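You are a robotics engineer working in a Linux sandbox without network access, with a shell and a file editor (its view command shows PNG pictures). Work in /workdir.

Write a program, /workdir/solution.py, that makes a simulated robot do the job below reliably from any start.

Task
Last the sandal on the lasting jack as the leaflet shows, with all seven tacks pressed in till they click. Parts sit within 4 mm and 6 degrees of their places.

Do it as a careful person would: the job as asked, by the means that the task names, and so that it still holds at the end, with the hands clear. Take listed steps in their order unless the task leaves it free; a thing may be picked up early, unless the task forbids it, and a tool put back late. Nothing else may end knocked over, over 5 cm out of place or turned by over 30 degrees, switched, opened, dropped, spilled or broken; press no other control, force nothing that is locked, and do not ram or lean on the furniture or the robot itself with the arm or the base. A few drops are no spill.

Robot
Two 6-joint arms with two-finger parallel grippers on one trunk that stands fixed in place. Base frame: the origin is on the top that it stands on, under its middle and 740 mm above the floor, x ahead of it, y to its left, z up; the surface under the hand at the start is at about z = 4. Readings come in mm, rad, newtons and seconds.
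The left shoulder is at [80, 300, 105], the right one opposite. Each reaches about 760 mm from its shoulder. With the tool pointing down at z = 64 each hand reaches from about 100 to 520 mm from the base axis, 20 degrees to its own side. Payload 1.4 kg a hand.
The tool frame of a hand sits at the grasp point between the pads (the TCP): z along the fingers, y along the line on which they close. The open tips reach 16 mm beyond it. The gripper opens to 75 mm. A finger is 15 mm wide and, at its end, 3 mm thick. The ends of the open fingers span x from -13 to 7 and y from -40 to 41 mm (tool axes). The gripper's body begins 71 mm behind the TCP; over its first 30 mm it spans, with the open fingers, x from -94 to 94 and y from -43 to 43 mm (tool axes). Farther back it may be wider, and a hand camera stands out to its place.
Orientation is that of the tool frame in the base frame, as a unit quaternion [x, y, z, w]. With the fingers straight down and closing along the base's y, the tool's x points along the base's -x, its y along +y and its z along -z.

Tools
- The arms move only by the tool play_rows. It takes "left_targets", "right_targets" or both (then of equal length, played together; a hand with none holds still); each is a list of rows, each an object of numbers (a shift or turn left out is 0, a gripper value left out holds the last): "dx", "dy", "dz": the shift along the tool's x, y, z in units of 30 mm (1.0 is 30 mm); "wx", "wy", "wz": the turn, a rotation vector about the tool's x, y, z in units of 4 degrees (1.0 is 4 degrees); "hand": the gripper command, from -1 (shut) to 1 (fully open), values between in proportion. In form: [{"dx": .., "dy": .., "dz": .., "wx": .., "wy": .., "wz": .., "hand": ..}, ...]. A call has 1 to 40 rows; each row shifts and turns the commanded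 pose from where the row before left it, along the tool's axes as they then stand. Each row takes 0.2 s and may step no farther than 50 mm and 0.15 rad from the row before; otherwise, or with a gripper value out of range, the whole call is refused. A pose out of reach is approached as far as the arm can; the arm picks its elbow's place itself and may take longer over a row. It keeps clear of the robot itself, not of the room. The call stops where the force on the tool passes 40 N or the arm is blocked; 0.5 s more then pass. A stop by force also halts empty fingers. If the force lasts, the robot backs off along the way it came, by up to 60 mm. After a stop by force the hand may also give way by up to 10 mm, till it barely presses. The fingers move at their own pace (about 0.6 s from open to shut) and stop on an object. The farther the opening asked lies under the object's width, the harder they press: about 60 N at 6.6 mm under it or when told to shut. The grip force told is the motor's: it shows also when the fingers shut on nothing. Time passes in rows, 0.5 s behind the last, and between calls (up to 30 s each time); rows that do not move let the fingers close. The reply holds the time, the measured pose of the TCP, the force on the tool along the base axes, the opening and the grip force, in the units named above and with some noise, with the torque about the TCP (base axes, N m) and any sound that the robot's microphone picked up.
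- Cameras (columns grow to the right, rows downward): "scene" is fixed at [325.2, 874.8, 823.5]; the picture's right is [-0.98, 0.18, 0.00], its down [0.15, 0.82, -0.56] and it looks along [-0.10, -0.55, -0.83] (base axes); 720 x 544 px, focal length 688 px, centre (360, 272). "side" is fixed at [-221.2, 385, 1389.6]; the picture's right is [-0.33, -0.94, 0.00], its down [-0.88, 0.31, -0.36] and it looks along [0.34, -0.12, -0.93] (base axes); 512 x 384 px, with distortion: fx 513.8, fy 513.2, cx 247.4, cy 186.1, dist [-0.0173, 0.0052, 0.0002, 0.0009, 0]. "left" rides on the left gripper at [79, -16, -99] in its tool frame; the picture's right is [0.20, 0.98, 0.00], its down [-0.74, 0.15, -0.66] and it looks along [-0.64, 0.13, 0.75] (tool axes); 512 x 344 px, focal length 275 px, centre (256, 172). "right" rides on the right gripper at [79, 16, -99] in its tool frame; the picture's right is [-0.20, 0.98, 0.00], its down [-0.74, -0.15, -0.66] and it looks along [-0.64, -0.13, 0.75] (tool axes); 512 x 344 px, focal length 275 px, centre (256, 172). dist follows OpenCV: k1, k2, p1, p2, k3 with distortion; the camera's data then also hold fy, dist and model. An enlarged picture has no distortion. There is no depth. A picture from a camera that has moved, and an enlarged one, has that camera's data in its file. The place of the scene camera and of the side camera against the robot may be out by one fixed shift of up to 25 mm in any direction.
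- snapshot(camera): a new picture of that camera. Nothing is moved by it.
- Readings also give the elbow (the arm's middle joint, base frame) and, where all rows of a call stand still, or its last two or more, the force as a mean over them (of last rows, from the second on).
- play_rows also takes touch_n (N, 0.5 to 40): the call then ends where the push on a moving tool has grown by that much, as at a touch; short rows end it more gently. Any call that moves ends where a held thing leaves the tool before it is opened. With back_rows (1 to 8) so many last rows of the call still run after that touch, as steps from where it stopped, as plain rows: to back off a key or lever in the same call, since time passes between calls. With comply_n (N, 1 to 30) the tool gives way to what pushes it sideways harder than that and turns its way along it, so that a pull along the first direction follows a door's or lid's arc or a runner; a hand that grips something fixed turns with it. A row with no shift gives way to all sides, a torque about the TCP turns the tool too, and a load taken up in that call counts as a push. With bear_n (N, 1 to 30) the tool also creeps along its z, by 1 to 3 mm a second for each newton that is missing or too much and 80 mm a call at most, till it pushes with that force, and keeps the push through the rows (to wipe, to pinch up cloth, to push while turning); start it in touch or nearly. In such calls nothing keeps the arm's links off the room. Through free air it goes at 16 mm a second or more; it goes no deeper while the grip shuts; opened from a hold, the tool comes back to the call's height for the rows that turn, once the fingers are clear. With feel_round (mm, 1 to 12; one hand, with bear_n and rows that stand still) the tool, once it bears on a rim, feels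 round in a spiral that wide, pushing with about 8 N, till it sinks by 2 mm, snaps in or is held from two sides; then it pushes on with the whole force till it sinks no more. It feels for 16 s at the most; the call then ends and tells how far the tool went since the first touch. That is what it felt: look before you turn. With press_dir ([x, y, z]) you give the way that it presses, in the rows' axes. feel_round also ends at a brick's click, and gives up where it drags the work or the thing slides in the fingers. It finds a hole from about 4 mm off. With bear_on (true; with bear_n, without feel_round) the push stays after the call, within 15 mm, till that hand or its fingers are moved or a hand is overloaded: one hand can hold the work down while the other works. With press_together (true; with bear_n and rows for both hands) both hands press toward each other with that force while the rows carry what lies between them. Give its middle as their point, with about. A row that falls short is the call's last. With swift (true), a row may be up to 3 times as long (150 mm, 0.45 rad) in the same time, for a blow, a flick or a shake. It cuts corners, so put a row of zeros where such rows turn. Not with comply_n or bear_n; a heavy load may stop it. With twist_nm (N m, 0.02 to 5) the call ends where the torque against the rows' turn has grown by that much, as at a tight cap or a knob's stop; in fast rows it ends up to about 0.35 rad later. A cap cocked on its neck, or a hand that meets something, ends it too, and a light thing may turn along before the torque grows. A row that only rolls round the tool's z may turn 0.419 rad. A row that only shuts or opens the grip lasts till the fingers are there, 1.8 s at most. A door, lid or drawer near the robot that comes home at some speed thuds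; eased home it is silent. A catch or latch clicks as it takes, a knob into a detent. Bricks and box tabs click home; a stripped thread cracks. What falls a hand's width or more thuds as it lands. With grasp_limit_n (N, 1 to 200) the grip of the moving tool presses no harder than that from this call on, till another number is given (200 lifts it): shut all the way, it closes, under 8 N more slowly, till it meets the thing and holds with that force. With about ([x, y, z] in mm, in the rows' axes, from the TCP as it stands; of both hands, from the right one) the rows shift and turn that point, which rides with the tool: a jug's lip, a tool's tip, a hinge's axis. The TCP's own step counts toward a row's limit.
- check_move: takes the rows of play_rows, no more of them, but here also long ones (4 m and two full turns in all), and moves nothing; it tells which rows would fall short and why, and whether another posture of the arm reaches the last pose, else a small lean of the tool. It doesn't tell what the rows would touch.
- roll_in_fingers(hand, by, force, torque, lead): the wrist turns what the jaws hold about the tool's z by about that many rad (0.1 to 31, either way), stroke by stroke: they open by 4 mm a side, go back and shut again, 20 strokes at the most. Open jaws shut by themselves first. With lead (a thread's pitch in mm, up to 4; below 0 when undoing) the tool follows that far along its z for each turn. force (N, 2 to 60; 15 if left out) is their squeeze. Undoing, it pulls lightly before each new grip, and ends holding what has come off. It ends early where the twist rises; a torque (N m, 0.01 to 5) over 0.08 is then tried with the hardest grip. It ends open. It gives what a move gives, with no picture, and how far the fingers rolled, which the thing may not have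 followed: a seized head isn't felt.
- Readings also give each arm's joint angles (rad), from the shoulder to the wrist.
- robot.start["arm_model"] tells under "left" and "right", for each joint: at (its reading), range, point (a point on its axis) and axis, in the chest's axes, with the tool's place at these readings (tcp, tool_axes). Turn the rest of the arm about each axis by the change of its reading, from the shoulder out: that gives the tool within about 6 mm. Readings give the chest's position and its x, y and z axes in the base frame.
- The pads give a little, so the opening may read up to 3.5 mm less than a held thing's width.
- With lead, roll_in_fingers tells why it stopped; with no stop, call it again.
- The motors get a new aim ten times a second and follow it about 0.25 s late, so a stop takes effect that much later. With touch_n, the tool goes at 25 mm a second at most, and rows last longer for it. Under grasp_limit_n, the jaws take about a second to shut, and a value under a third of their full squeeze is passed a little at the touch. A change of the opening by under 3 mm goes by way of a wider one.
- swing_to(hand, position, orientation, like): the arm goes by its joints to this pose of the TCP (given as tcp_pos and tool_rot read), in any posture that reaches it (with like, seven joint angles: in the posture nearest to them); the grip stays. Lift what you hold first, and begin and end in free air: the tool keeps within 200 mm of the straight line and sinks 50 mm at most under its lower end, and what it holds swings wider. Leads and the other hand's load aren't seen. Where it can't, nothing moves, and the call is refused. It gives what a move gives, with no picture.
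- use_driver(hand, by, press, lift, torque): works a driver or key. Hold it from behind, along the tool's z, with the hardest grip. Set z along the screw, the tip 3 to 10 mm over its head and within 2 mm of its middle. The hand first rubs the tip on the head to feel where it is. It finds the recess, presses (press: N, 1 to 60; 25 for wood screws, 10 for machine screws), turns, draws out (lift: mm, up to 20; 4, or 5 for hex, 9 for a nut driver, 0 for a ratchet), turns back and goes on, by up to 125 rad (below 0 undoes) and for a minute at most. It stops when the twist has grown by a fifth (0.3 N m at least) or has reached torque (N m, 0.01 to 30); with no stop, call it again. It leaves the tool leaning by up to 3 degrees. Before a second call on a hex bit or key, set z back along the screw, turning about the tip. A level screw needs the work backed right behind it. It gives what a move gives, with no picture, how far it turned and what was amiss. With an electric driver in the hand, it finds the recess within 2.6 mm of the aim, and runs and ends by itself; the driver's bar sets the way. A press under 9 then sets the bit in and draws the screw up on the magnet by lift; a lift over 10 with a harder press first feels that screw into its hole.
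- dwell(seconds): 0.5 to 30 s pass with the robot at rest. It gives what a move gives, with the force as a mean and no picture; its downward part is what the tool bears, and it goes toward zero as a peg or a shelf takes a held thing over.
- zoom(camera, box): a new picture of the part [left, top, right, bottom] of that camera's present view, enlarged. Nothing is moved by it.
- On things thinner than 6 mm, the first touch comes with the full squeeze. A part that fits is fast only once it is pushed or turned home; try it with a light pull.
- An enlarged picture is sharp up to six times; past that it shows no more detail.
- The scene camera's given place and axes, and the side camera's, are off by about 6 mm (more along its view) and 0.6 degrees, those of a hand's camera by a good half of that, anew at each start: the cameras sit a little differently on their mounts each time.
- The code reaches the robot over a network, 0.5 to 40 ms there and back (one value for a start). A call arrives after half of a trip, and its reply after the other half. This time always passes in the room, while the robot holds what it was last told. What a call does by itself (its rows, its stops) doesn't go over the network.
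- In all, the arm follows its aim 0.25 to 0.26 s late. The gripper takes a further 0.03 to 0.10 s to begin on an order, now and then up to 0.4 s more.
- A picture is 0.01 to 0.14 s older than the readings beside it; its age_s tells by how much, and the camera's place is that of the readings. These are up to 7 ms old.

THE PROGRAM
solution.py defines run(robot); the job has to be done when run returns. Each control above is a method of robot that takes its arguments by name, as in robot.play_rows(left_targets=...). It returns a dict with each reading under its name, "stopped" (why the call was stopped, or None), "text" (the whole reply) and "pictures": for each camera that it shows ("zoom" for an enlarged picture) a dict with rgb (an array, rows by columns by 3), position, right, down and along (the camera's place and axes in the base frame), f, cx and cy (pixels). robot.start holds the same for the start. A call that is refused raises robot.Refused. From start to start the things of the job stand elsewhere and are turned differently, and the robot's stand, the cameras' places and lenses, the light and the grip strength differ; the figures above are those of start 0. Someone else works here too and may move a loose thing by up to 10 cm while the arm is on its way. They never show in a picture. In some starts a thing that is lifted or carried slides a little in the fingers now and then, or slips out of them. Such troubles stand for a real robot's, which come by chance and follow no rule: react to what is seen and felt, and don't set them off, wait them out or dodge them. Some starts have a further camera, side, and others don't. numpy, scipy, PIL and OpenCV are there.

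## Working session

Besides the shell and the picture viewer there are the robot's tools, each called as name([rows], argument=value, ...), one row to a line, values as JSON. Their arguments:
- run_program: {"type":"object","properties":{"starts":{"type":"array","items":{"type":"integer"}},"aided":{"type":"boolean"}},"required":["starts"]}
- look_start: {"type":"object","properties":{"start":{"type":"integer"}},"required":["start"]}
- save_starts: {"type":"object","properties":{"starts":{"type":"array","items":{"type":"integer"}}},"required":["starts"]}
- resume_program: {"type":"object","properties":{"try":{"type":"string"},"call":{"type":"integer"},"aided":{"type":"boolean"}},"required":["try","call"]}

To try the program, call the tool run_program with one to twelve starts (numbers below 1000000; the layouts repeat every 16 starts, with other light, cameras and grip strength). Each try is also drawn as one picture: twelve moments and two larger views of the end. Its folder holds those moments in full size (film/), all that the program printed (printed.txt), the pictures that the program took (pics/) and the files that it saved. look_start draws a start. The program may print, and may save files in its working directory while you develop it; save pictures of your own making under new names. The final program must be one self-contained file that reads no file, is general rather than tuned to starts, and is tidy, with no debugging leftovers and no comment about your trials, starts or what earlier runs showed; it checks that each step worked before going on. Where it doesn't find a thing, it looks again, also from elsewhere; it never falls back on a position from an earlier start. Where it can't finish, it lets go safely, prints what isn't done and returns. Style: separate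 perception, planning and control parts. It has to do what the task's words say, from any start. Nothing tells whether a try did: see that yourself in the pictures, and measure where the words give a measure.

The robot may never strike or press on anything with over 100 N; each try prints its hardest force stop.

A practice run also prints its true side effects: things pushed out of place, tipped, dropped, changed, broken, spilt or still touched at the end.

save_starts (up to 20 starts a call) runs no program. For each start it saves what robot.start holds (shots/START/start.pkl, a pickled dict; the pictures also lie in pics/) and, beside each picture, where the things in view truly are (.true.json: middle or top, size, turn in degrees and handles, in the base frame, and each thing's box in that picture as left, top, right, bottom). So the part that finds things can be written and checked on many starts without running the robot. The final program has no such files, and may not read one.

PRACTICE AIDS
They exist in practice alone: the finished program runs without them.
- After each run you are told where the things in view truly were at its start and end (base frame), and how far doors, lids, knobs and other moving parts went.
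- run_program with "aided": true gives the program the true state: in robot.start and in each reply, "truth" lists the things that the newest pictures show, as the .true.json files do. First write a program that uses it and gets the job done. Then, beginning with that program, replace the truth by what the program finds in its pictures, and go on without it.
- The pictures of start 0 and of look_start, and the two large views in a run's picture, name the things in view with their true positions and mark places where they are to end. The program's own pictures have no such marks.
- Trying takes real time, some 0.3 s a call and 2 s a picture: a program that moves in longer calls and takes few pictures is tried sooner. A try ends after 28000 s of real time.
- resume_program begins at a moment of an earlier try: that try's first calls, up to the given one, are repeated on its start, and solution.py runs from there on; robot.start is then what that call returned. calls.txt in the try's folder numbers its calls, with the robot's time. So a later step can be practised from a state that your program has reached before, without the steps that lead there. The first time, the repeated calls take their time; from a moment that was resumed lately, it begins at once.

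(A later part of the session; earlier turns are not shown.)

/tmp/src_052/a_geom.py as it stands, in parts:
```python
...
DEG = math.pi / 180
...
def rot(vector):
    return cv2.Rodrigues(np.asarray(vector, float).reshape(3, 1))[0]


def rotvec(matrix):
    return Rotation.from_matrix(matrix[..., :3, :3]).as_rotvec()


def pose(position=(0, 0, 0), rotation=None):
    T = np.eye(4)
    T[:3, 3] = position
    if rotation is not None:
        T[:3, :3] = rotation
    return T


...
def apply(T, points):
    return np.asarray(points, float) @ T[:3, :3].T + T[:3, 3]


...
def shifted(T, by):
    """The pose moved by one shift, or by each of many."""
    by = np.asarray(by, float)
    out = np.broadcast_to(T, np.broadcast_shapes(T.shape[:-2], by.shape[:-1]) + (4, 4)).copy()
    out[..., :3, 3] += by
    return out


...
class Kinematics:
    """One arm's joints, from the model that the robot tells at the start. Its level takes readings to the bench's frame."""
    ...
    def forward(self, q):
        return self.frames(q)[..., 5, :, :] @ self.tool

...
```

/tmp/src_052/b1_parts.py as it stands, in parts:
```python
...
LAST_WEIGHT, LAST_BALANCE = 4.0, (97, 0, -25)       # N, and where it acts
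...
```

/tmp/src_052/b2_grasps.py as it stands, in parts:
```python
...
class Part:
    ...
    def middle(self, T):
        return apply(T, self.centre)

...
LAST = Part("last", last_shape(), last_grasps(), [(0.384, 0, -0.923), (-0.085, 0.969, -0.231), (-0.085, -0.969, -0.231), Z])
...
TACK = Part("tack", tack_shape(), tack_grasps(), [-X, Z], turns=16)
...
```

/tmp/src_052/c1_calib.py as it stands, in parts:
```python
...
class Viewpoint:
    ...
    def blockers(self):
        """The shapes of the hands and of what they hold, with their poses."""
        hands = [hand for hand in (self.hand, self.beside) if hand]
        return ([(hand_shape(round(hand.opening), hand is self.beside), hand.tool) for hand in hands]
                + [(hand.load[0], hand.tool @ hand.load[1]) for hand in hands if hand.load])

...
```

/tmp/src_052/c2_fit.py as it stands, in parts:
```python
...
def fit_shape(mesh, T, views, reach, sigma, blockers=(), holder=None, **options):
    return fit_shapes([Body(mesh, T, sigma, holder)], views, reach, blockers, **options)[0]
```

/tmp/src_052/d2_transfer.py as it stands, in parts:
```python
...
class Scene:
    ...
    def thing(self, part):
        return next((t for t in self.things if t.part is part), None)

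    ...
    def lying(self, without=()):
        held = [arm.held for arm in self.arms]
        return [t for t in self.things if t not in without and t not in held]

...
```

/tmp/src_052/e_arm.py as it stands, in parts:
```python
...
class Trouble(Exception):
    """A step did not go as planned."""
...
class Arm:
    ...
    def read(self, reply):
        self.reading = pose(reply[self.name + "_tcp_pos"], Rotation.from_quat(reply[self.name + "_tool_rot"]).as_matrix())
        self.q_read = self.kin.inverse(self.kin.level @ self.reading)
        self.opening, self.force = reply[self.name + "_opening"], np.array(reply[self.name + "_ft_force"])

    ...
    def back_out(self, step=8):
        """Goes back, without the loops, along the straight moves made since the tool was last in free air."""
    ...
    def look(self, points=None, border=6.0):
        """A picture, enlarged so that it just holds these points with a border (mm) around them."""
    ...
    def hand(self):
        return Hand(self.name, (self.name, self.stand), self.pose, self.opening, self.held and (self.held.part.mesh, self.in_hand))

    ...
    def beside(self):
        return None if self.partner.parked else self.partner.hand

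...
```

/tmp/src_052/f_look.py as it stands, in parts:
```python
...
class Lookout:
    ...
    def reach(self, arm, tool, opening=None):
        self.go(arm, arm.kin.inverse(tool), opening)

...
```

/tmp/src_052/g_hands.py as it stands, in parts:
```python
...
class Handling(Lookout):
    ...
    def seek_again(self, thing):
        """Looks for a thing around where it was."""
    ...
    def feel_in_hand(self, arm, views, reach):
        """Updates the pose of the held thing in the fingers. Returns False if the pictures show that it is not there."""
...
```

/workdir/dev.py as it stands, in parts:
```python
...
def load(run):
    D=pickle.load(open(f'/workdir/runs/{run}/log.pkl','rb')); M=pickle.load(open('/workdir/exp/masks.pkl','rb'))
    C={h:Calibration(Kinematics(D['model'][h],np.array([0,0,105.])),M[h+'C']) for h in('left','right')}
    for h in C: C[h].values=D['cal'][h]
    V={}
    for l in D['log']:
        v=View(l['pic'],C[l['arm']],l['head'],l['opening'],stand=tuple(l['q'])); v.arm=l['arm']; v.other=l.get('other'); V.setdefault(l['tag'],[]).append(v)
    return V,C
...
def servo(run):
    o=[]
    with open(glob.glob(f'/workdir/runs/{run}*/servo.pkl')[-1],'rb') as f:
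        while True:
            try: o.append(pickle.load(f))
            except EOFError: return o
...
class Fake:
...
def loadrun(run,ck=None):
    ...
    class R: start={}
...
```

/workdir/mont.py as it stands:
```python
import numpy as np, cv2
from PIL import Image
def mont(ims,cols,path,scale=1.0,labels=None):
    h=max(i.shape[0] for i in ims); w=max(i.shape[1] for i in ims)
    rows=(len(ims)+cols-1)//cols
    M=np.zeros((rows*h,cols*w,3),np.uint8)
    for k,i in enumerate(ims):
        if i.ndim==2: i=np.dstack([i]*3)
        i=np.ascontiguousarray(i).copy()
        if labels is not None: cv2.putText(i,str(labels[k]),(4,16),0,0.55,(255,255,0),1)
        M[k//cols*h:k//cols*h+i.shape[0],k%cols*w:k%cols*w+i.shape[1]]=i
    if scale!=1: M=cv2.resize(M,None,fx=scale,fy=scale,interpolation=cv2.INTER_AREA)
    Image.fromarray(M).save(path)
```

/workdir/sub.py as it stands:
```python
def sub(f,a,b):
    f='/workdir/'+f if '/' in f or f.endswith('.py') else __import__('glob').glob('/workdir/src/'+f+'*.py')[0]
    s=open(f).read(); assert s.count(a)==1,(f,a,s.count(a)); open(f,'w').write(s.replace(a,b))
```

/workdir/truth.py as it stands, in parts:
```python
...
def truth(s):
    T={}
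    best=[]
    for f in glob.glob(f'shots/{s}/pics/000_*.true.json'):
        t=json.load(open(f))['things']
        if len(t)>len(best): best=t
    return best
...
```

```bash
cd /workdir && cat > t_pivot.py <<'E'
import pickle,re,glob,sys
from dev import *
np.set_printoptions(suppress=True,precision=2,linewidth=200)
def allof(p):
    f=open(p,'rb'); R=[]
    while True:
        try: R.append(pickle.load(f))
        except EOFError: return R
for run in sorted(glob.glob('runs/049_*')+glob.glob('runs/05[02-9]*')):
    L=open(run+'/log.txt').read().splitlines()
    calls=[(int(l.split()[0]),l) for l in L if 'HAND OVER last' in l]
    if not calls: continue
    S=allof(run+'/servo.pkl'); V=allof(run+'/views.pkl')
    ck=sorted(glob.glob(run+'/ck/*'))[0]; C=pickle.load(open(ck,'rb'))
    for c,l in calls:
        v=[v for v in V if v['call']<=c and v['load'] and v['load'][0]=='last'][-1]
        kin=Kinematics(C['model'][v['arm']], np.round(np.array(C['chest'])/5)*5)
        s=[s for s in S if s['call']>c and s['arm']==v['arm']][0]
        T=kin.forward(s['commands']-s['carrying']); H=v['load'][1]
        lever=(apply(H,LAST_BALANCE)-[0,0,8])
        g=-T[:,2,:3]*LAST_WEIGHT
        tq=np.cross(lever,g)
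        nxt=[x for x in L if int(x.split()[0])>c and 'refit' in x][0] if 1 else ''
        print(run[5:],'grasp at',apply(inv(H),[0,0,8]).round(),'lever',lever.round(),'| y-torque start %.0f max %.0f end %.0f | other max %.0f end %.0f|'%(tq[0,1],np.abs(tq[:,1]).max(),tq[-1,1],np.hypot(tq[:,0],tq[:,2]).max(),np.hypot(tq[-1,0],tq[-1,2])),nxt.split('|')[1][:40])
E
python - <<'E' 2>&1 | cut -c1-220
exec(open('t_pivot.py').read())
E
```

```text
049_start32 grasp at [ 72.  -0. -17.] lever [26. -0.  1.] | y-torque start -99 max 104 end -84 | other max 20 end 0|    refit last 0.98 0.62 [ 1.2  0.4 -0.1]
049_start35 grasp at [137.  -1. -22.] lever [40. -3.  1.] | y-torque start -157 max 157 end -93 | other max 129 end 129|    refit last 0.96 0.14 [-1.  -0.4 -1.8]
049_start44 grasp at [147.  -2. -20.] lever [50. -5.  2.] | y-torque start -193 max 193 end -62 | other max 187 end 187|    refit last 0.97 0.14 [-0.7 -2.3 -0.8]
050_start53 grasp at [146.  -6. -21.] lever [-46.   4.  19.] | y-torque start 189 max 189 end 104 | other max 167 end 167|    refit last 0.96 0.11 [ 4.6  3.5 -1.7]
050_start55 grasp at [161.  -5. -17.] lever [ 57.  -8. -29.] | y-torque start -199 max 199 end -73 | other max 244 end 244|    refit last 0.97 0.14 [-1.1  0.2 -2.3]
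050_start63 grasp at [136.  -3. -22.] lever [39. -3.  3.] | y-torque start -148 max 148 end -67 | other max 125 end 125|    refit last 0.96 0.1 [-1.2  1.7 -2.5] 
052_start53 grasp at [137.  -4. -24.] lever [-38.   1.  14.] | y-torque start 153 max 154 end -13 | other max 159 end 157|    refit last 0.9 0.47 [ 1.9  4.1 -3.1] 
Traceback (most recent call last):
  File "<stdin>", line 1, in <module>
  File "<string>", line 23, in <module>
ValueError: invalid literal for int() with base 10: 'File'
```

```bash
cd /workdir && sed -i "s/L=open(run+'\/log.txt').read().splitlines()/L=[l for l in open(run+'\/log.txt').read().splitlines() if '|' in l and l.split()[0].isdigit()]/" t_pivot.py; python - <<'E' 2>&1 | cut -c1-220 | tail -4
exec(open('t_pivot.py').read())
E
./seg 052_start76 123 135 | cut -c1-170;  ./seg 052_start55 93 109 | cut -c1-170
```

```text
052_start53 grasp at [137.  -4. -24.] lever [-38.   1.  14.] | y-torque start 153 max 154 end -13 | other max 159 end 157|    refit last 0.9 0.47 [ 1.9  4.1 -3.1] 
052_start55 grasp at [146.  -4. -20.] lever [49. -5. -9.] | y-torque start -158 max 158 end -89 | other max 177 end 177|    refit last 0.24 0.11 [ 3.2  2.8 -4. ]
052_start67 grasp at [136.  -3. -22.] lever [39. -3.  3.] | y-torque start -152 max 152 end -132 | other max 82 end 82|    refit last 0.98 0.12 [ 0.1  1.5 -0.5]
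052_start76 grasp at [137.  -2. -22.] lever [40. -3.  2.] | y-torque start -152 max 153 end -108 | other max 79 end 79|    refit last 0.1 0.13 [-1.3 -0.6 -0.1] 
 123| refit last 1 0.34 [1 1.7 -0.1] [-2 -0 -0] [0.1 -0 -0.1]
 125| refit last 0.99 0.67 [0 -0.6 -0.8] [0.4 1.2 0.2] [-0 0 -0.2]
 127| shut last 43.2 59.2 for 44 [-0 0 1.2] [-0.2 0.1 -0.4]
 129| in hand last 1 0.27 [-1.3 0.8 -1] [-1.6 3 -0.2]
 129| HAND OVER last [424.02 3.78 393.27]
 132| refit last 0.1 0.13 [-1.3 -0.6 -0.1] [-0.9 -0.8 -8.4] [-1.7 -4.3 0.4]
 135| examined last [339 -7 311] [286 173 340] 0.57 0.18
 135| TROUBLE the last is not where it was
 135| Traceback (most recent call last):
 93| refit last 0.99 0.17 [-1.9 1.1 2.1] [-1.3 -6 -2.2] [0.7 -0.8 1.4]
 95| refit last 0.99 0.29 [0.4 0.4 0.1] [-0.4 0.8 0.4] [-0.3 0.1 -0.2]
 101| shut last 40.4 53.8 for 40.2 [-0.3 -0 0.6] [-0.3 0 -0.3]
 103| in hand last 0.42 0.11 [3 0.7 0.2] [-1 -1 0.1]
 103| HAND OVER last [410 28.24 283.59]
 106| refit last 0.24 0.11 [3.2 2.8 -4] [-3 1.1 -1.1] [-3.9 1.6 1.2]
 109| examined last [303 0 249] [481 -69 266] 0.54 0.01
 109| TROUBLE the last is not where it was
 109| Traceback (most recent call last):
```

```bash
cd /workdir && sed -n 1,200p src/c2_fit.py | grep -n "^def \|^class \|^    def \|\"\"\"" | cut -c1-200; grep -n "def loadrun" -A32 dev.py | cut -c1-220
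```

```text
7:def tones(view, blur):
8:    """Brightness and two hue channels, scaled so that shadows count less than changes of colour."""
13:def blurred_tones(view, blur):
19:def covered(points, triangles, slack):
20:    """Which points lie behind one of the triangles; all in the camera's frame."""
32:class Outline:
33:    """Points along those edges of a posed shape that a view shows, a margin (mm) clear of the hands and their loads."""
35:    def __init__(self, mesh, T, view, blockers=(), spacing=5.0, own_hand=False, margin=0.0):
69:    def on(self, mesh):
72:    def profiles(self, view, reach):
73:        """Offsets along the normals, and how strong an edge of the picture is at each (0 to 1, at peaks only)."""
88:def pull_to_edges(where, strength, moved, sigma):
89:    """For outline points that have moved so far: the distance to their edges, and a weight."""
96:class Fit:
97:    """A shape's pose, the share of its outline that the pictures confirm, and how many whole outlines they show.
100:    """
102:    def __init__(self, T, support=0.0, seen=0.0, weakest=0.0):
106:    def summed(cls, T, tallies):
107:        """From each picture's count of confirmed points, of all points, and the share of the outline that these make."""
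113:class Body:
114:    """A shape to be fitted. sigma tells how far it may stray from its pose, along and about the base axes.
118:    """
120:    def __init__(self, mesh, T, sigma, holder=None, stale=()):
124:    def frame(self, view):
127:    def scale(self, view):
130:    def strays(self, T):
131:        """How far a pose strays, in sigmas, and how that changes with a twist of the pose."""
137:def fit_shapes(bodies, views, reach, blockers=(), samples=260, own_hand=False, offsets=None):
138:    """Moves shapes by up to about reach (mm) till their edges lie on those of the pictures.
142:    """
156:    def slipped(n, view):
157:        """The stands that bear on where a view shows a body, each with its sign."""
161:    def placed(n, view):
138:def loadrun(run,ck=None):
139-    d=f'/workdir/sv/{run}' if isinstance(run,int) else f'/workdir/runs/{run}'
140-    S=pickle.load(open(f'{d}/ck/{ck}.pkl' if ck else sorted(glob.glob(d+'/ck/*.pkl'))[-1],'rb'))
141-    class R: start={}
142-    g=dict(globals()); g['_STATE']={}
143-    w=open('/workdir/devwrap.py').read(); exec(w[w.index('def restore'):w.index('def run(')],g)
144-    job=g['restore'](R(),S); A={a.name:a for a in job.arms}; V=[]
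145-    with open(d+'/views.pkl','rb') as f:
146-        while True:
147-            try: r=pickle.load(f)
148-            except EOFError: break
149-            T=r['told']; pic=dict(f=r['f'],cx=r['centre'][0]+.5,cy=r['centre'][1]+.5,rgb=cv2.imdecode(np.frombuffer(r['png'],np.uint8),1),position=T[:3,3],right=T[:3,0],down=T[:3,1],along=T[:3,2])
150-            ld=r['load'] and (next(p for p in PARTS if p.name==r['load'][0]).mesh,r['load'][1])
151-            b=r.get('beside'); b=b and Hand(b[0],r.get('bstand') or (b[0],r['call']),b[1],b[2],b[3] and (next(p for p in PARTS if p.name==b[3][0]).mesh,b[3][1]))
152-            v=View(pic,A[r['arm']].calibration,r['heading'],Hand(r['arm'],r['stand'],np.eye(4),r['opening'],ld),b); v.call=r['call']; v.truth=r['truth']; V.append(v)
153-    return job,V
154-def sheet(ims,cols,path='/tmp/a.png',sc=1):
155-    h=max(i.shape[0] for i in ims); w=max(i.shape[1] for i in ims); rows=-(-len(ims)//cols); o=np.zeros((rows*h,cols*w,3),np.uint8)
156-    for k,i in enumerate(ims): o[k//cols*h:k//cols*h+i.shape[0],k%cols*w:k%cols*w+i.shape[1]]=i
157-    if sc!=1: o=cv2.resize(o,None,fx=sc,fy=sc,interpolation=cv2.INTER_AREA if sc<1 else cv2.INTER_CUBIC)
158-    cv2.imwrite(path,o[...,::-1])
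```

```bash
cd /workdir && sed -n 130,207p src/c2_fit.py; python - <<'E' 2>&1 | cut -c1-220
from dev import *
import time
np.set_printoptions(suppress=True,precision=2,linewidth=200)
for run,c0,c1 in (('052_start76',129,132),('052_start55',103,106)):
    job,V=loadrun(run)
    own=[v for v in V if v.call==c0][0]; v=[v for v in V if v.call==c1][0]
    tool,H=v.beside.tool,v.beside.load[1]
    print(run,[ (t['centre'],t.get('yaw'),t.get('tilt')) for t in (v.truth['things'] if isinstance(v.truth,dict) else v.truth) if 'last' in t['name'] and 'tack' not in t['name'] and 'jack' not in t['name'] and 'leaf' not in t['name']], LAST.middle(tool@H))
    v.beside=v.beside._replace(load=None)
    t=time.time()
    for a in range(-36,37,6):
        T=tool@pose([0,0,8])@pose(rotation=rot(Y*a*DEG))@pose([0,0,-8])@H
        f=fit_shape(LAST.mesh,T,[v],10,(8,8,8,.1,.1,.1))
        D=inv(tool)@f.pose@inv(H)
        print(a,round(f.support,2),round(f.seen,2),apply(D,[0,0,8])-[0,0,8],rotvec(D)/DEG)
    print(time.time()-t)
E
```

```text
    def strays(self, T):
        """How far a pose strays, in sigmas, and how that changes with a twist of the pose."""
        R = T[:3, :3]
        stray = np.r_[apply(T, self.centre) - apply(self.pose, self.centre), rotvec(R @ self.pose[:3, :3].T)]
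        return stray / self.sigma, np.block([[R, R @ np.cross(self.centre, np.eye(3))], [np.zeros((3, 3)), R]]) / self.sigma[:, None]


def fit_shapes(bodies, views, reach, blockers=(), samples=260, own_hand=False, offsets=None):
    """Moves shapes by up to about reach (mm) till their edges lie on those of the pictures.

    The result holds for the arm as it stood in the last view; at the other stands, the arms may have been a little off.
    If offsets are given (a pose for each stand), the fit starts from them and brings them up to date.
    """
    poses, own, datum = [body.pose for body in bodies], 6 * len(bodies), views[-1].hand
    pivot = pose(apply(bodies[0].frame(views[-1]) @ poses[0], bodies[0].centre))
    holders = [body.holder for body in bodies if body.holder]
    hands = {hand.stand: hand for view in views[::-1] for hand in [view.hand] + [view.hand_of(name) for name in holders]}
    stands, slips = list(hands), np.zeros((len(hands), 6))
    looseness = [min(0.5 + gap(hand.tool, datum.tool)[0] / 200, 1) if hand.name == datum.name else 1.9 if offsets is None else 4
                 for hand in hands.values()]
    stiffness = 1 / np.outer([1e-3] + looseness[1:], [0.6] * 3 + [0.12 * DEG] * 3).ravel() ** 2
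    for k, stand in enumerate(stands):
        if k and stand in (offsets or ()):
            offset = inv(pivot) @ offsets[stand] @ pivot
            slips[k] = np.r_[offset[:3, 3], rotvec(offset)]

    def slipped(n, view):
        """The stands that bear on where a view shows a body, each with its sign."""
        holding = [(stands.index(view.hand_of(bodies[n].holder).stand), 1)] if bodies[n].holder else []
        return [(stands.index(view.stand), -1)] + holding

    def placed(n, view):
        return pivot @ twist(sum(sign * slips[k] for k, sign in slipped(n, view))) @ inv(pivot) @ bodies[n].frame(view) @ poses[n]

    floor, fits = 2.5 / max(body.scale(view) for body in bodies for view in views), [Fit(T) for T in poses]
    for level in np.geomspace(max(reach, floor), floor, int(math.log(max(reach / floor, 1)) / 0.6) + 2):
        found = []
        for n, body, view in [(n, body, view) for n, body in enumerate(bodies) for view in views if view not in body.stale]:
            others = [(other.mesh, placed(m, view)) for m, other in enumerate(bodies) if not other.holder and view not in other.stale]
            spacing = max(2.5, min(np.ptp(body.mesh.points, axis=0).max() * body.scale(view), 500) * 5 / samples)
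            outline = Outline(body.mesh, placed(n, view), view, list(blockers) + others, spacing, own_hand, 0 if body.holder else level)
            if len(outline.points) > 3:
                pixels = max(level * body.scale(view), 2.5)
                found.append((n, view, outline, pixels) + outline.profiles(view, pixels * 1.3))
        for narrow in (0.55, 0.42, 0.32):
            H, pull = np.diag(np.r_[np.zeros(own), stiffness]), np.r_[np.zeros(own), stiffness * slips.ravel()]
            tallies = [[] for _ in bodies]
            for n, view, outline, pixels, where, strength in found:
                T = placed(n, view)
                c = apply(inv(view.pose) @ T, outline.points)
                flat = c[:, :2] / c[:, 2:]
                moved = ((view.f * flat + view.centre - outline.pixels) * outline.normals).sum(1)
                miss, weight, best = pull_to_edges(where, strength, moved, narrow * pixels)
                push = view.f / c[:, 2:] * np.c_[outline.normals, -(outline.normals * flat).sum(1)] @ view.pose[:3, :3].T
                J = np.zeros((len(c), len(H)))
                J[:, 6 * n:6 * n + 6] = np.c_[push @ T[:3, :3], np.cross(outline.points, push @ T[:3, :3])]
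                for k, sign in slipped(n, view):
                    J[:, own + 6 * k:own + 6 * k + 6] += sign * np.c_[push, np.cross(apply(inv(pivot) @ T, outline.points), push)]
                weighted = J.T * weight / (narrow * pixels * 1.5) ** 2
                H, pull = H + weighted @ J, pull + weighted @ miss
                tallies[n].append((np.minimum(best * 2, 1).sum(), len(c), len(c) / outline.possible))
            for n, body in enumerate(bodies):
                stray, J = body.strays(poses[n])
                H[6 * n:6 * n + 6, 6 * n:6 * n + 6] += J.T @ J
                pull[6 * n:6 * n + 6] += J.T @ stray
            steps = -np.linalg.solve(H, pull).reshape(-1, 6)
            poses, slips = [T @ twist(step) for T, step in zip(poses, steps)], slips + steps[len(bodies):]
            fits = [Fit.summed(T, tally) for T, tally in zip(poses, tallies)]
    if offsets is not None:
        offsets.update({stand: pivot @ twist(slip) @ inv(pivot) for stand, slip in zip(stands, slips)})
    for n, fit in enumerate(fits):  #D
        fit.slips = {s: v.round(1)[:3].tolist() for s, v in zip(stands, slips)}  #D
        fit.drawn = {view: placed(n, view) for view in views}  #D
    return fits


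def fit_shape(mesh, T, views, reach, sigma, blockers=(), holder=None, **options):
    return fit_shapes([Body(mesh, T, sigma, holder)], views, reach, blockers, **options)[0]
052_start76 [([356.0, -7.0, 298.0], -176.0, 65)] [338.61  -6.93 310.91]
-36 0.94 0.14 [ 8.19 -1.83  2.43] [ -3.81 -45.24   4.35]
-30 0.51 0.16 [5.44 0.3  1.96] [  0.03 -39.73  -2.22]
-24 0.2 0.11 [1.97 2.82 3.35] [  5.48 -22.37  -1.27]
-18 0.19 0.12 [-0.91  4.23  1.75] [  7.33 -20.63   1.09]
-12 0.23 0.11 [3.79 1.24 1.43] [  0.63 -18.18  -2.5 ]
-6 0.16 0.15 [-4.45  4.27 -0.96] [ -1.44 -11.21  -2.38]
0 0.14 0.1 [2.79 1.32 0.57] [ 1.86  0.81 -5.01]
6 0.17 0.14 [ 5.8  -1.1   0.29] [ 0.53 10.83 -2.19]
12 0.13 0.13 [ 4.49 -0.06  0.45] [ 2.84 13.32 -1.25]
18 0.13 0.14 [ 6.91 -2.8   1.54] [ 4.39 18.02 -2.42]
24 0.09 0.17 [ 4.24  2.7  -5.44] [ 1.03 21.69 -2.06]
30 0.15 0.14 [ 2.74 -3.24 -0.33] [-7.98 35.23  6.45]
36 0.2 0.16 [ 3.99 -4.15 -0.9 ] [-4.48 36.7   8.17]
0.43946218490600586
052_start55 [([302.0, -12.0, 243.0], -171.0, 31)] [302.36   0.27 248.55]
-36 0.31 0.19 [-1.8  10.1   5.58] [  3.67 -31.62  -1.08]
-30 0.24 0.12 [ 3.47 -4.63 -6.65] [  0.91 -33.53   4.71]
-24 0.96 0.12 [-2.07 -5.87  0.39] [  1.1  -14.71   2.92]
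-18 0.96 0.12 [-2.09 -5.96  0.39] [  0.61 -14.77   3.02]
-12 0.96 0.12 [-2.04 -5.85  0.41] [  1.01 -14.7    2.91]
-6 0.71 0.11 [ 2.21 -3.94 -1.56] [  3.82 -15.71   1.11]
0 0.29 0.09 [ 8.59 -9.06  1.22] [-2.58  1.55  3.52]
6 0.27 0.13 [ 7.76 -7.08  1.94] [2.26 4.25 1.61]
12 0.17 0.13 [-0.09  3.77 -5.48] [ 1.57 12.18  2.13]
18 0.17 0.12 [-5.86  5.63 -5.79] [-2.67 16.73  4.19]
24 0.16 0.18 [-0.35  0.61 -1.03] [ 5.11 24.56  4.11]
30 0.18 0.09 [ 4.53 -5.3   1.98] [ 2.4  30.65 -3.25]
36 0.19 0.16 [-3.67 -0.09  0.73] [-3.56 35.7   0.08]
0.4312913417816162
```

```bash
cd /workdir && sed -n '/^def sightlines/,$p' src/d2_transfer.py; sed -n 32,68p src/c2_fit.py; grep -n "def present_hold" -A10 src/d2*.py | cut -d- -f2-;  grep -n "    def lying" -A5 src/d2*.py | cut -d- -f2-; grep -n "    def blockers" -A8 src/d2*.py | cut -d- -f2-
```

```text
def sightlines(arm, middle, outward, distance):
    """The postures in which the camera looks past the fingers at a place, from these directions and distances."""
    def frames(z, y):
        x = unit(np.cross(y, z))
        return np.stack([x, np.cross(z, x), z], -1)

    aim = unit(np.c_[CHANCE.uniform([-0.3, -0.36], [0.3, -0.28], (len(outward), 2)), np.ones(len(outward))])
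    cameras = shifted(np.eye(4), middle + outward * distance[:, None])
    cameras[:, :3, :3] = frames(-outward, CHANCE.normal(size=outward.shape)) @ np.swapaxes(frames(aim, Y), 1, 2)
    return arm.kin.inverse(cameras @ inv(arm.calibration.mount()))


def plan_view(scene, arms, middle, radius, earlier=()):
    """An arm and a posture from which its camera sees a place well, and from another side than in earlier views."""
    count, choices = 1500, []
    sight = Obstacles([(points[np.linalg.norm(points - middle, axis=1) > radius + 6], 0) for points, _ in scene.hard_clouds()], -1e4)
    for arm in arms:
        outward = unit(CHANCE.normal(size=(count, 3)) * [0.55, 0.55, 0] + Z)
        distance = 170 + 1.4 * radius + CHANCE.uniform(0, 150, count)
        q = sightlines(arm, middle, outward, distance)
        cost = joint_span(q, arm.q) / 500 + distance / 200 + 3 * (1 - outward[:, 2]) + arm.parked * 0.7
        for view in earlier:
            cost += 4 * np.maximum(0.6 - np.linalg.norm(outward - unit(view.pose[:3, 3] - middle), axis=1), 0)
        good = np.flatnonzero(arm.margin(q) > 0.12)
        good = good[np.argsort(cost[good])[:120]]
        rays = middle + outward[good, None] * np.arange(10, 170, 7)[:, None]
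        cost[good] += 3 * (sight.ball_room(rays, 0.0).min(1) < min(radius / 2 + 4, 15))
        choices += [(cost[k], arm, q[k]) for k in good]
    around = {arm: Obstacles(scene.hard_clouds() + scene.soft_clouds() + arm_clouds(arm.partner, PARK, OPEN)) for arm in arms}
    for _, arm, q in sorted(choices, key=lambda choice: choice[0]):
        if posture_room(arm, q[None], OPEN, around[arm])[0] > 14:
            return arm, q
    return None


def watch_posts(scene, arm, middle, postures, load):
    """Postures, each with a cost, from which an arm can watch a place while the other one works in these postures."""
    count, worker = 6000, arm.partner
    outward = unit(np.c_[CHANCE.normal(size=(count, 2)), 0.1 + np.abs(CHANCE.normal(size=count))])
    distance = CHANCE.uniform(230, 430, count)
    q = sightlines(arm, middle, outward, distance)
    cost = joint_span(q, arm.q) / 900 + distance / 400
    good = np.flatnonzero(arm.margin(q) > 0.12)
    rays = middle + outward[good, None] * distance[good, None, None] * np.linspace(0.1, 1, 16)[:, None]
    apart = np.linalg.norm(rays[:, :, None] - link_balls(worker, postures[0])[0], axis=3) - LINK_RADII
    good = good[apart.min((1, 2), initial=AMPLE) > 15]
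    busy = [(points, slack + 20) for posture in postures for points, slack in arm_clouds(worker, posture, worker.opening)]
    busy += [(carried(worker.kin.forward(postures), load).reshape(-1, 3), 25.0)]
    obstacles, chosen = Obstacles(scene.hard_clouds() + scene.soft_clouds() + busy), []
    for k in good[np.argsort(cost[good])]:
        if len(chosen) < 20 and (outward[chosen] @ outward[k] < 0.965).all() and posture_room(arm, q[k][None], OPEN, obstacles)[0] > 14:
            chosen.append(k)
    return [(q[k], cost[k]) for k in chosen]


def insight(view, shapes, focus, blockers):
    """How much a view tells of where two posed shapes lie against each other near the focus (3 by 3, 1 / mm^2)."""
    scatter = 0.2 ** 2 * np.eye(2)
    for mesh, T in shapes:
        outline = Outline(mesh, T, view, shapes + blockers, 1.5, margin=2.0 * (mesh is shapes[0][0]))
        away = cKDTree(focus).query(apply(T, outline.points))[0]
        weights = 1.5 * outline.depth / view.f / (1 + (away / 25) ** 2) * 250 / np.maximum(outline.depth, 150)
        weights *= mesh is not TACK.mesh or outline.points[:, 2] < -0.5      # only its pin tells where a tack's tip is
        scatter += np.linalg.inv((outline.normals.T * weights) @ outline.normals + 1e-3 * np.eye(2))
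    sight = unit(focus.mean(0) - view.pose[:3, 3])
    across = view.pose[:3, :2] - np.outer(sight, sight @ view.pose[:3, :2])
    return across @ np.linalg.inv(scatter) @ across.T


def plan_watch(scene, arm, base, focus, tools, along):
    """One or two postures from which an arm measures what the other one holds against a posed shape.

    The holder goes through these tool poses, and is watched from the last posture at the second of them.
    Errors along one direction matter less.
    """
    worker, mesh = arm.partner, arm.partner.held.part.mesh
    postures = worker.kin.inverse(tools)
    posts = watch_posts(scene, arm, focus.mean(0), postures, apply(worker.in_hand, worker.held.part.sketch))
    posts += [(arm.q, -0.5)] * (not arm.parked)

    def told(view, k):
        hand = worker.hand._replace(tool=tools[k])
        view.hand, view.beside = (hand, None) if view.hand.name == worker.name else (view.hand, hand)
        return insight(view, [base, (mesh, tools[k] @ worker.in_hand)], focus, [(LEAFLET, scene.jack)])

    def error(information):
        return math.sqrt(np.trace((np.eye(3) - 0.75 * np.outer(along, along)) @ np.linalg.inv(information)))

    own = [told(worker.viewpoint(postures[k]), k) for k in (0, 1)]
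    seen = [[told(arm.viewpoint(q), k) for k in (0, 1)] for q, _ in posts]

    def cost(order):
        first, then = own[0] + sum(seen[k][0] for k in order), own[1] + seen[order[-1]][1]
        return error(first + then + np.eye(3) / 16) + 0.3 * error(then + np.eye(3)) + sum(0.03 * (1 + posts[k][1]) for k in order)

    orders = [order for count in (1, 2) for order in itertools.permutations(range(len(posts)), count)]
    best = min(orders, key=cost, default=())
    say("  watch", len(posts), round(cost(best), 2), [(base[1][:3, :3].T @ unit(arm.viewpoint(posts[k][0]).pose[:3, 3] - focus.mean(0))).round(1).tolist() for k in best], "own", round(error(own[1] + np.eye(3)), 2))  #D
    return [posts[k][0] for k in best]
class Outline:
    """Points along those edges of a posed shape that a view shows, a margin (mm) clear of the hands and their loads."""

    def __init__(self, mesh, T, view, blockers=(), spacing=5.0, own_hand=False, margin=0.0):
        to_camera = inv(view.pose) @ T
        eye = inv(to_camera)[:3, 3]
        ends, sides, crease = mesh.edges
        facing = np.einsum("eki,ei->ek", sides, unit(eye - mesh.points[ends[:, 0]]))
        rim = (facing[:, 0] > 0) != (facing[:, 1] > 0)
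        corners = apply(to_camera, mesh.points)
        use = (rim | crease & (facing.min(1) > 0.12)) & (corners[ends, 2] > 10).all(1)
        ends, rim, outward = ends[use], rim[use], sides[use].sum(1)
        pixels = view.f * corners[ends, :2] / corners[ends, 2:]
        run = pixels[:, 1] - pixels[:, 0]
        reach = np.cumsum(np.r_[0, np.linalg.norm(run, axis=1)])
        marks = np.arange(spacing / 2, reach[-1], spacing)
        edge = np.searchsorted(reach, marks) - 1
        share = ((marks - reach[edge]) / (reach[edge + 1] - reach[edge]))[:, None]
        c = corners[ends[edge, 0]] * (1 - share) + corners[ends[edge, 1]] * share
        normals = unit(run[edge] @ np.array([[0, -1], [1, 0]]))
        beyond = c + 0.1 * outward[edge] @ to_camera[:3, :3].T
        normals *= np.where(((beyond[:, :2] / beyond[:, 2:] - c[:, :2] / c[:, 2:]) * normals).sum(1) < 0, -1, 1)[:, None]
        pixels = view.f * c[:, :2] / c[:, 2:] + view.centre
        keep = np.ones(len(c), bool)
        keep[covered(c, corners[mesh.faces], 0.6)] = False
        self.possible = int(keep.sum())
        keep &= view.inside(pixels, 2)
        hands = [] if own_hand else view.blockers()
        for (other, where), clear in [(posed, 0) for posed in blockers] + [(posed, margin) for posed in hands]:
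            if other is not mesh:
                triangles = apply(inv(view.pose) @ where, other.points)[other.faces]
                for aside in {0, -clear, clear}:
                    keep[keep] = ~covered(c[keep] + aside * np.pad(normals[keep], ((0, 0), (0, 1))), triangles, 1.0)
        self.ends, self.share, self.rim = ends[edge][keep], share[keep], rim[edge][keep]
        self.pixels, self.normals, self.depth = pixels[keep], normals[keep], c[keep, 2]
        self.points = self.on(mesh)

214:def present_hold(arm):
    return Work(arm, arm.grasp._replace(pose=inv(arm.in_hand), cost=0), None, None, None, 0)


class Site:
    """Where a part lies or is to go: the ways there, each with its toll, of which the least number of poses must be passed.

    A hand that only leaves the site empty need not be able to back off all the way.
    """

    def __init__(self, part, ways, hard, soft=None, least=None, spares=(24, 12), grasps=None, by_sight=False, tolls=0, only_left=False):
149:    def lying(self, without=()):
        held = [arm.held for arm in self.arms]
        return [t for t in self.things if t not in without and t not in held]

    def hard_clouds(self, without=(), close=False):
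        """What a hand must not touch. Unless it works close to the sandal, it gives that a wide berth."""
136:    def blockers(self, thing):
        """The posed shapes that may hide some of a thing."""
        near = [t for t in self.lying([thing]) if np.linalg.norm(t.middle - thing.middle) < t.part.radius + thing.part.radius + 20]
        return self.hiding(near, thing.part)

    def hiding(self, things, part):
        """The bench and these things as posed shapes. The sandal counts as lower, lest it swallow a part that lies on it."""
        return [(BENCH, self.jack)] + [(t.part.mesh, shifted(t.pose, -2.5 * Z * (t.placed and part not in SLIDING))) for t in things]
```

```bash
cd /workdir && python - <<'E' 2>&1 | cut -c1-220
from dev import *
import time,glob,re
np.set_printoptions(suppress=True,precision=1,linewidth=200)
for run in sorted(glob.glob('runs/050*')+glob.glob('runs/052*')):
    L=[l for l in open(run+'/log.txt').read().splitlines() if 'in hand last' in l]
    job,V=loadrun(run[5:])
    for l in L:
        c=int(l.split()[0]); v=[v for v in V if v.call==c][0]; H=v.hand.load[1]
        out=[]
        for a in range(-60,61,10):
            T=pose([0,0,8])@pose(rotation=rot(Y*a*DEG))@pose([0,0,-8])@H
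            f=fit_shape(LAST.mesh,T,[v],7,(5,2,5,.08,.1,.08),(),v.hand.name)
            D=f.pose@inv(H)
            out.append((f.support,f.seen,a,rotvec(D)/DEG))
        z=out[6]; b=max(out,key=lambda o:o[0])
        print(run[5:],l.split('|')[1][10:28],'zero %.2f %.2f'%z[:2],z[3],'best %.2f %.2f'%b[:2],b[2],b[3],'|',' '.join('%.1f'%o[0] for o in out))
    del V
E
```

```text
050_start53  last 0.39 0.5 [ 2 zero 0.48 0.54 [-3.6  1.5  5.3] best 0.73 0.37 -30 [  2.4 -16.9   1.7] | 0.5 0.5 0.5 0.7 0.7 0.5 0.5 0.2 0.3 0.2 0.2 0.2 0.2
050_start53  last 0.56 0.5 [ 0 zero 0.94 0.43 [ 2.2 -0.3  3.6] best 0.94 0.43 0 [ 2.2 -0.3  3.6] | 0.6 0.6 0.6 0.6 0.8 0.9 0.9 0.6 0.3 0.3 0.2 0.2 0.4
050_start53  last 0.93 0.4 [ 1 zero 0.93 0.41 [-0.3 -0.1 -0.1] best 0.93 0.41 0 [-0.3 -0.1 -0.1] | 0.2 0.2 0.2 0.2 0.1 0.4 0.9 0.4 0.2 0.2 0.2 0.2 0.3
050_start55  last 0.81 0.42 [  zero 0.81 0.40 [ 3.2 -0.8 -0. ] best 0.81 0.40 0 [ 3.2 -0.8 -0. ] | 0.2 0.3 0.2 0.3 0.3 0.6 0.8 0.2 0.4 0.3 0.2 0.3 0.4
050_start55  last 0.95 0.44 [2 zero 0.97 0.44 [-0.2  0.1  0.4] best 0.97 0.44 0 [-0.2  0.1  0.4] | 0.2 0.2 0.2 0.2 0.3 0.2 1.0 0.2 0.2 0.2 0.3 0.3 0.2
050_start56  last 0.68 0.66 [- zero 0.68 0.66 [ 0.2 -0.  -0.1] best 0.68 0.66 0 [ 0.2 -0.  -0.1] | 0.3 0.3 0.3 0.3 0.3 0.4 0.7 0.6 0.5 0.3 0.2 0.2 0.2
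050_start57  last 0.59 0.74 [- zero 0.60 0.74 [-0.9  0.2  0.5] best 0.60 0.74 0 [-0.9  0.2  0.5] | 0.3 0.3 0.4 0.4 0.4 0.4 0.6 0.3 0.4 0.4 0.3 0.3 0.2
050_start57  last 0.93 0.32 [  zero 0.95 0.31 [0.1 0.  0.5] best 0.95 0.31 0 [0.1 0.  0.5] | 0.3 0.2 0.2 0.3 0.3 0.3 1.0 0.5 0.3 0.2 0.3 0.3 0.2
050_start58  last 0.94 0.31 [- zero 0.92 0.31 [-0.5  0.3  0.3] best 0.93 0.29 10 [0.5 0.1 0.7] | 0.4 0.4 0.5 0.5 0.5 0.9 0.9 0.9 0.5 0.3 0.3 0.3 0.3
050_start58  last 0.59 0.73 [- zero 0.61 0.73 [ 0.4 -0.   0. ] best 0.61 0.73 0 [ 0.4 -0.   0. ] | 0.3 0.3 0.3 0.3 0.4 0.4 0.6 0.4 0.4 0.4 0.3 0.3 0.2
050_start59  last 0.66 0.71 [- zero 0.74 0.68 [ 0.9 -0.2  1.9] best 0.74 0.68 0 [ 0.9 -0.2  1.9] | 0.3 0.3 0.3 0.3 0.4 0.5 0.7 0.5 0.6 0.3 0.3 0.2 0.2
050_start62  last 0.77 0.75 [  zero 0.80 0.75 [ 0.5 -2.2  1.7] best 0.80 0.75 0 [ 0.5 -2.2  1.7] | 0.3 0.3 0.2 0.2 0.4 0.6 0.8 0.7 0.5 0.4 0.3 0.2 0.2
050_start63  last 0.98 0.26 [- zero 0.97 0.23 [ 1.3 -0.1  1.7] best 0.97 0.23 0 [ 1.3 -0.1  1.7] | 0.4 0.4 0.4 0.6 0.7 1.0 1.0 1.0 0.2 0.3 0.2 0.3 0.2
050_start63  last 0.89 0.37 [  zero 0.85 0.37 [ 0.1 -0.  -0.1] best 0.85 0.37 0 [ 0.1 -0.  -0.1] | 0.2 0.2 0.2 0.2 0.1 0.3 0.9 0.3 0.3 0.2 0.3 0.3 0.2
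052_start53  last 0.59 0.54 [  zero 0.62 0.57 [0.3 2.1 3.1] best 0.78 0.44 -10 [ 0.7 -6.4  2.4] | 0.3 0.4 0.5 0.5 0.7 0.8 0.6 0.5 0.3 0.3 0.2 0.2 0.2
052_start53  last 0.66 0.74 [- zero 0.66 0.73 [0.3 0.4 0.5] best 0.66 0.73 0 [0.3 0.4 0.5] | 0.3 0.3 0.3 0.4 0.4 0.4 0.7 0.3 0.3 0.4 0.3 0.3 0.2
052_start55  last 0.42 0.11 [3 zero 0.40 0.13 [-0.3 -1.4 -0.6] best 0.94 0.23 -30 [  3.4 -14.9   2.8] | 0.4 0.5 0.5 0.9 0.9 0.9 0.4 0.5 0.3 0.2 0.3 0.3 0.1
052_start64  last 0.93 0.15 [- zero 0.92 0.15 [-1.1  0.1 -0.3] best 0.92 0.15 0 [-1.1  0.1 -0.3] | 0.2 0.3 0.3 0.2 0.2 0.5 0.9 0.5 0.3 0.3 0.2 0.2 0.3
052_start65  last 0.62 0.75 [- zero 0.60 0.75 [-0.7  0.3  0.4] best 0.60 0.75 0 [-0.7  0.3  0.4] | 0.3 0.3 0.3 0.3 0.4 0.4 0.6 0.3 0.4 0.5 0.3 0.3 0.2
052_start67  last 0.96 0.29 [- zero 0.97 0.28 [ 4.1 -0.4  1.5] best 0.97 0.28 10 [ 3.  -0.2  1.3] | 0.4 0.4 0.4 0.6 0.7 1.0 1.0 1.0 0.3 0.3 0.3 0.3 0.3
052_start67  last 0.96 0.27 [2 zero 0.95 0.28 [ 0.8 -0.2 -0.4] best 0.95 0.28 0 [ 0.8 -0.2 -0.4] | 0.3 0.3 0.3 0.2 0.2 0.3 1.0 0.3 0.4 0.3 0.2 0.3 0.3
052_start67  last 0.92 0.27 [- zero 0.91 0.27 [ 0.6 -0.2 -0.1] best 0.91 0.27 0 [ 0.6 -0.2 -0.1] | 0.3 0.2 0.3 0.3 0.3 0.3 0.9 0.3 0.3 0.2 0.3 0.3 0.3
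052_start68  last 0.58 0.67 [- zero 0.59 0.70 [0.  0.2 0.2] best 0.59 0.70 0 [0.  0.2 0.2] | 0.3 0.3 0.3 0.3 0.3 0.4 0.6 0.3 0.4 0.5 0.3 0.3 0.3
052_start76  last 0.3 0.52 [-4 zero 0.35 0.57 [ 4.5  0.3 -3.1] best 0.38 0.60 50 [-2.9 51.3  3.6] | 0.3 0.3 0.3 0.3 0.2 0.2 0.3 0.2 0.3 0.3 0.3 0.4 0.3
052_start76  last 1.0 0.27 [-1 zero 0.99 0.26 [ 3.4 -0.2  3.2] best 0.99 0.26 -10 [ 3.2 -0.2  3.2] | 0.4 0.4 0.5 0.6 0.7 1.0 1.0 1.0 0.3 0.3 0.5 0.4 0.3
052_start77  last 0.63 0.71 [- zero 0.64 0.72 [-0.3  0.2 -0.1] best 0.64 0.72 0 [-0.3  0.2 -0.1] | 0.4 0.4 0.4 0.4 0.5 0.4 0.6 0.3 0.4 0.5 0.4 0.3 0.2
```

```bash
cd /workdir && grep -n "^def " src/a_geom.py | cut -c1-120; python - <<'E'
from sub import sub
sub('g_', '''        part = arm.held.part
        for looseness in (0.001 if part is TACK else 1, 2.5):
            turns = looseness * np.array([0.04, 0.12, 0.04])
            fit = fit_shape(part.mesh, arm.in_hand, views, reach + looseness, (3, 0.7, 3, *turns), self.scene.blockers(arm.held), arm.name)
            if fit.support > 0.4:
                break
''', '''        part, blockers = arm.held.part, self.scene.blockers(arm.held)

        def fitted(looseness, pivot=0):
            guess = pose(8 * Z, rot(Y * pivot * DEG)) @ shifted(arm.in_hand, -8 * Z)
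            sigma = (3, 0.7, 3, *looseness * np.array([0.04, 0.12, 0.04]))
            return fit_shape(part.mesh, guess, views, reach + looseness, sigma, blockers, arm.name)

        fit, least = fitted(0.001 if part is TACK else 1), 0.5 if part is LAST else 0.4
        if part is LAST:        # it is heavy enough to turn between the pads
            fit = max([fit] + [fitted(2.5, pivot) for pivot in range(-50, 51, 10)], key=lambda other: other.support + 0.05 * (other is fit))
        elif fit.support < least:
            fit = fitted(2.5)
''')
sub('g_', "if fit.seen < 0.12 or fit.support < 0.4:", "if fit.seen < 0.12 or fit.support < least:")
sub('g_', '''            arm.back_out(14)
            self.seek_again(thing)
''', '''            arm.back_out(14)
            if thing in self.scene.lying():
                self.seek_again(thing)
''')
sub('g_', '''        self.reach(giver, T @ inv(giver.in_hand))
''', '''        self.reach(giver, T @ inv(giver.in_hand))
        if not self.feel_in_hand(giver, [giver.look(apply(thing.pose, thing.part.corners), 15)], 4):
            raise Trouble(f"the {thing.part.name} is not held as it should be")
''')
E
grep -n "arm.in_hand\b" src/g_hands.py | head -3; sed -n '/def feel_in_hand/,/return True/p' src/g_hands.py | cut -c1-160
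```

```text
26:def unit(v):
31:def rot(vector):
35:def rotvec(matrix):
39:def pose(position=(0, 0, 0), rotation=None):
47:def twist(v):
52:def apply(T, points):
56:def carried(poses, points):
61:def shifted(T, by):
69:def turned_about(T, point, vector):
74:def frame_zy(position, z, y):
81:def gap(A, B):
87:def blend(A, B, share):
92:def compass(count):
97:def axis_rotations(axis, angles):
33:            guess = pose(8 * Z, rot(Y * pivot * DEG)) @ shifted(arm.in_hand, -8 * Z)
42:        say("  in hand", part.name, round(fit.support, 2), round(fit.seen, 2), dpose(arm.in_hand @ pose(inv(arm.in_hand)[:3, 3]), fit.pose @ pose(inv(arm.in_hand)[:3, 3])))  #D
47:        arm.hold(arm.held, shifted(fit.pose, sight * np.dot(sight, part.middle(arm.in_hand) - part.middle(fit.pose))))
    def feel_in_hand(self, arm, views, reach):
        """Updates the pose of the held thing in the fingers. Returns False if the pictures show that it is not there."""
        part, blockers = arm.held.part, self.scene.blockers(arm.held)

        def fitted(looseness, pivot=0):
            guess = pose(8 * Z, rot(Y * pivot * DEG)) @ shifted(arm.in_hand, -8 * Z)
            sigma = (3, 0.7, 3, *looseness * np.array([0.04, 0.12, 0.04]))
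            return fit_shape(part.mesh, guess, views, reach + looseness, sigma, blockers, arm.name)

        fit, least = fitted(0.001 if part is TACK else 1), 0.5 if part is LAST else 0.4
        if part is LAST:        # it is heavy enough to turn between the pads
            fit = max([fit] + [fitted(2.5, pivot) for pivot in range(-50, 51, 10)], key=lambda other: other.support + 0.05 * (other is fit))
        elif fit.support < least:
            fit = fitted(2.5)
        say("  in hand", part.name, round(fit.support, 2), round(fit.seen, 2), dpose(arm.in_hand @ pose(inv(arm.in_hand)[:3, 3]), fit.pose @ pose(inv(arm.in_han
        draw("inhand", views[-1], [(part.mesh, views[-1].hand.tool @ fit.pose)])  #D
        if fit.seen < 0.12 or fit.support < least:
            return fit.seen < 0.12
        sight = unit(part.middle(fit.pose) - arm.calibration.mount()[:3, 3]) * (part is TACK)      # too small to tell its distance
        arm.hold(arm.held, shifted(fit.pose, sight * np.dot(sight, part.middle(arm.in_hand) - part.middle(fit.pose))))
        return True
```

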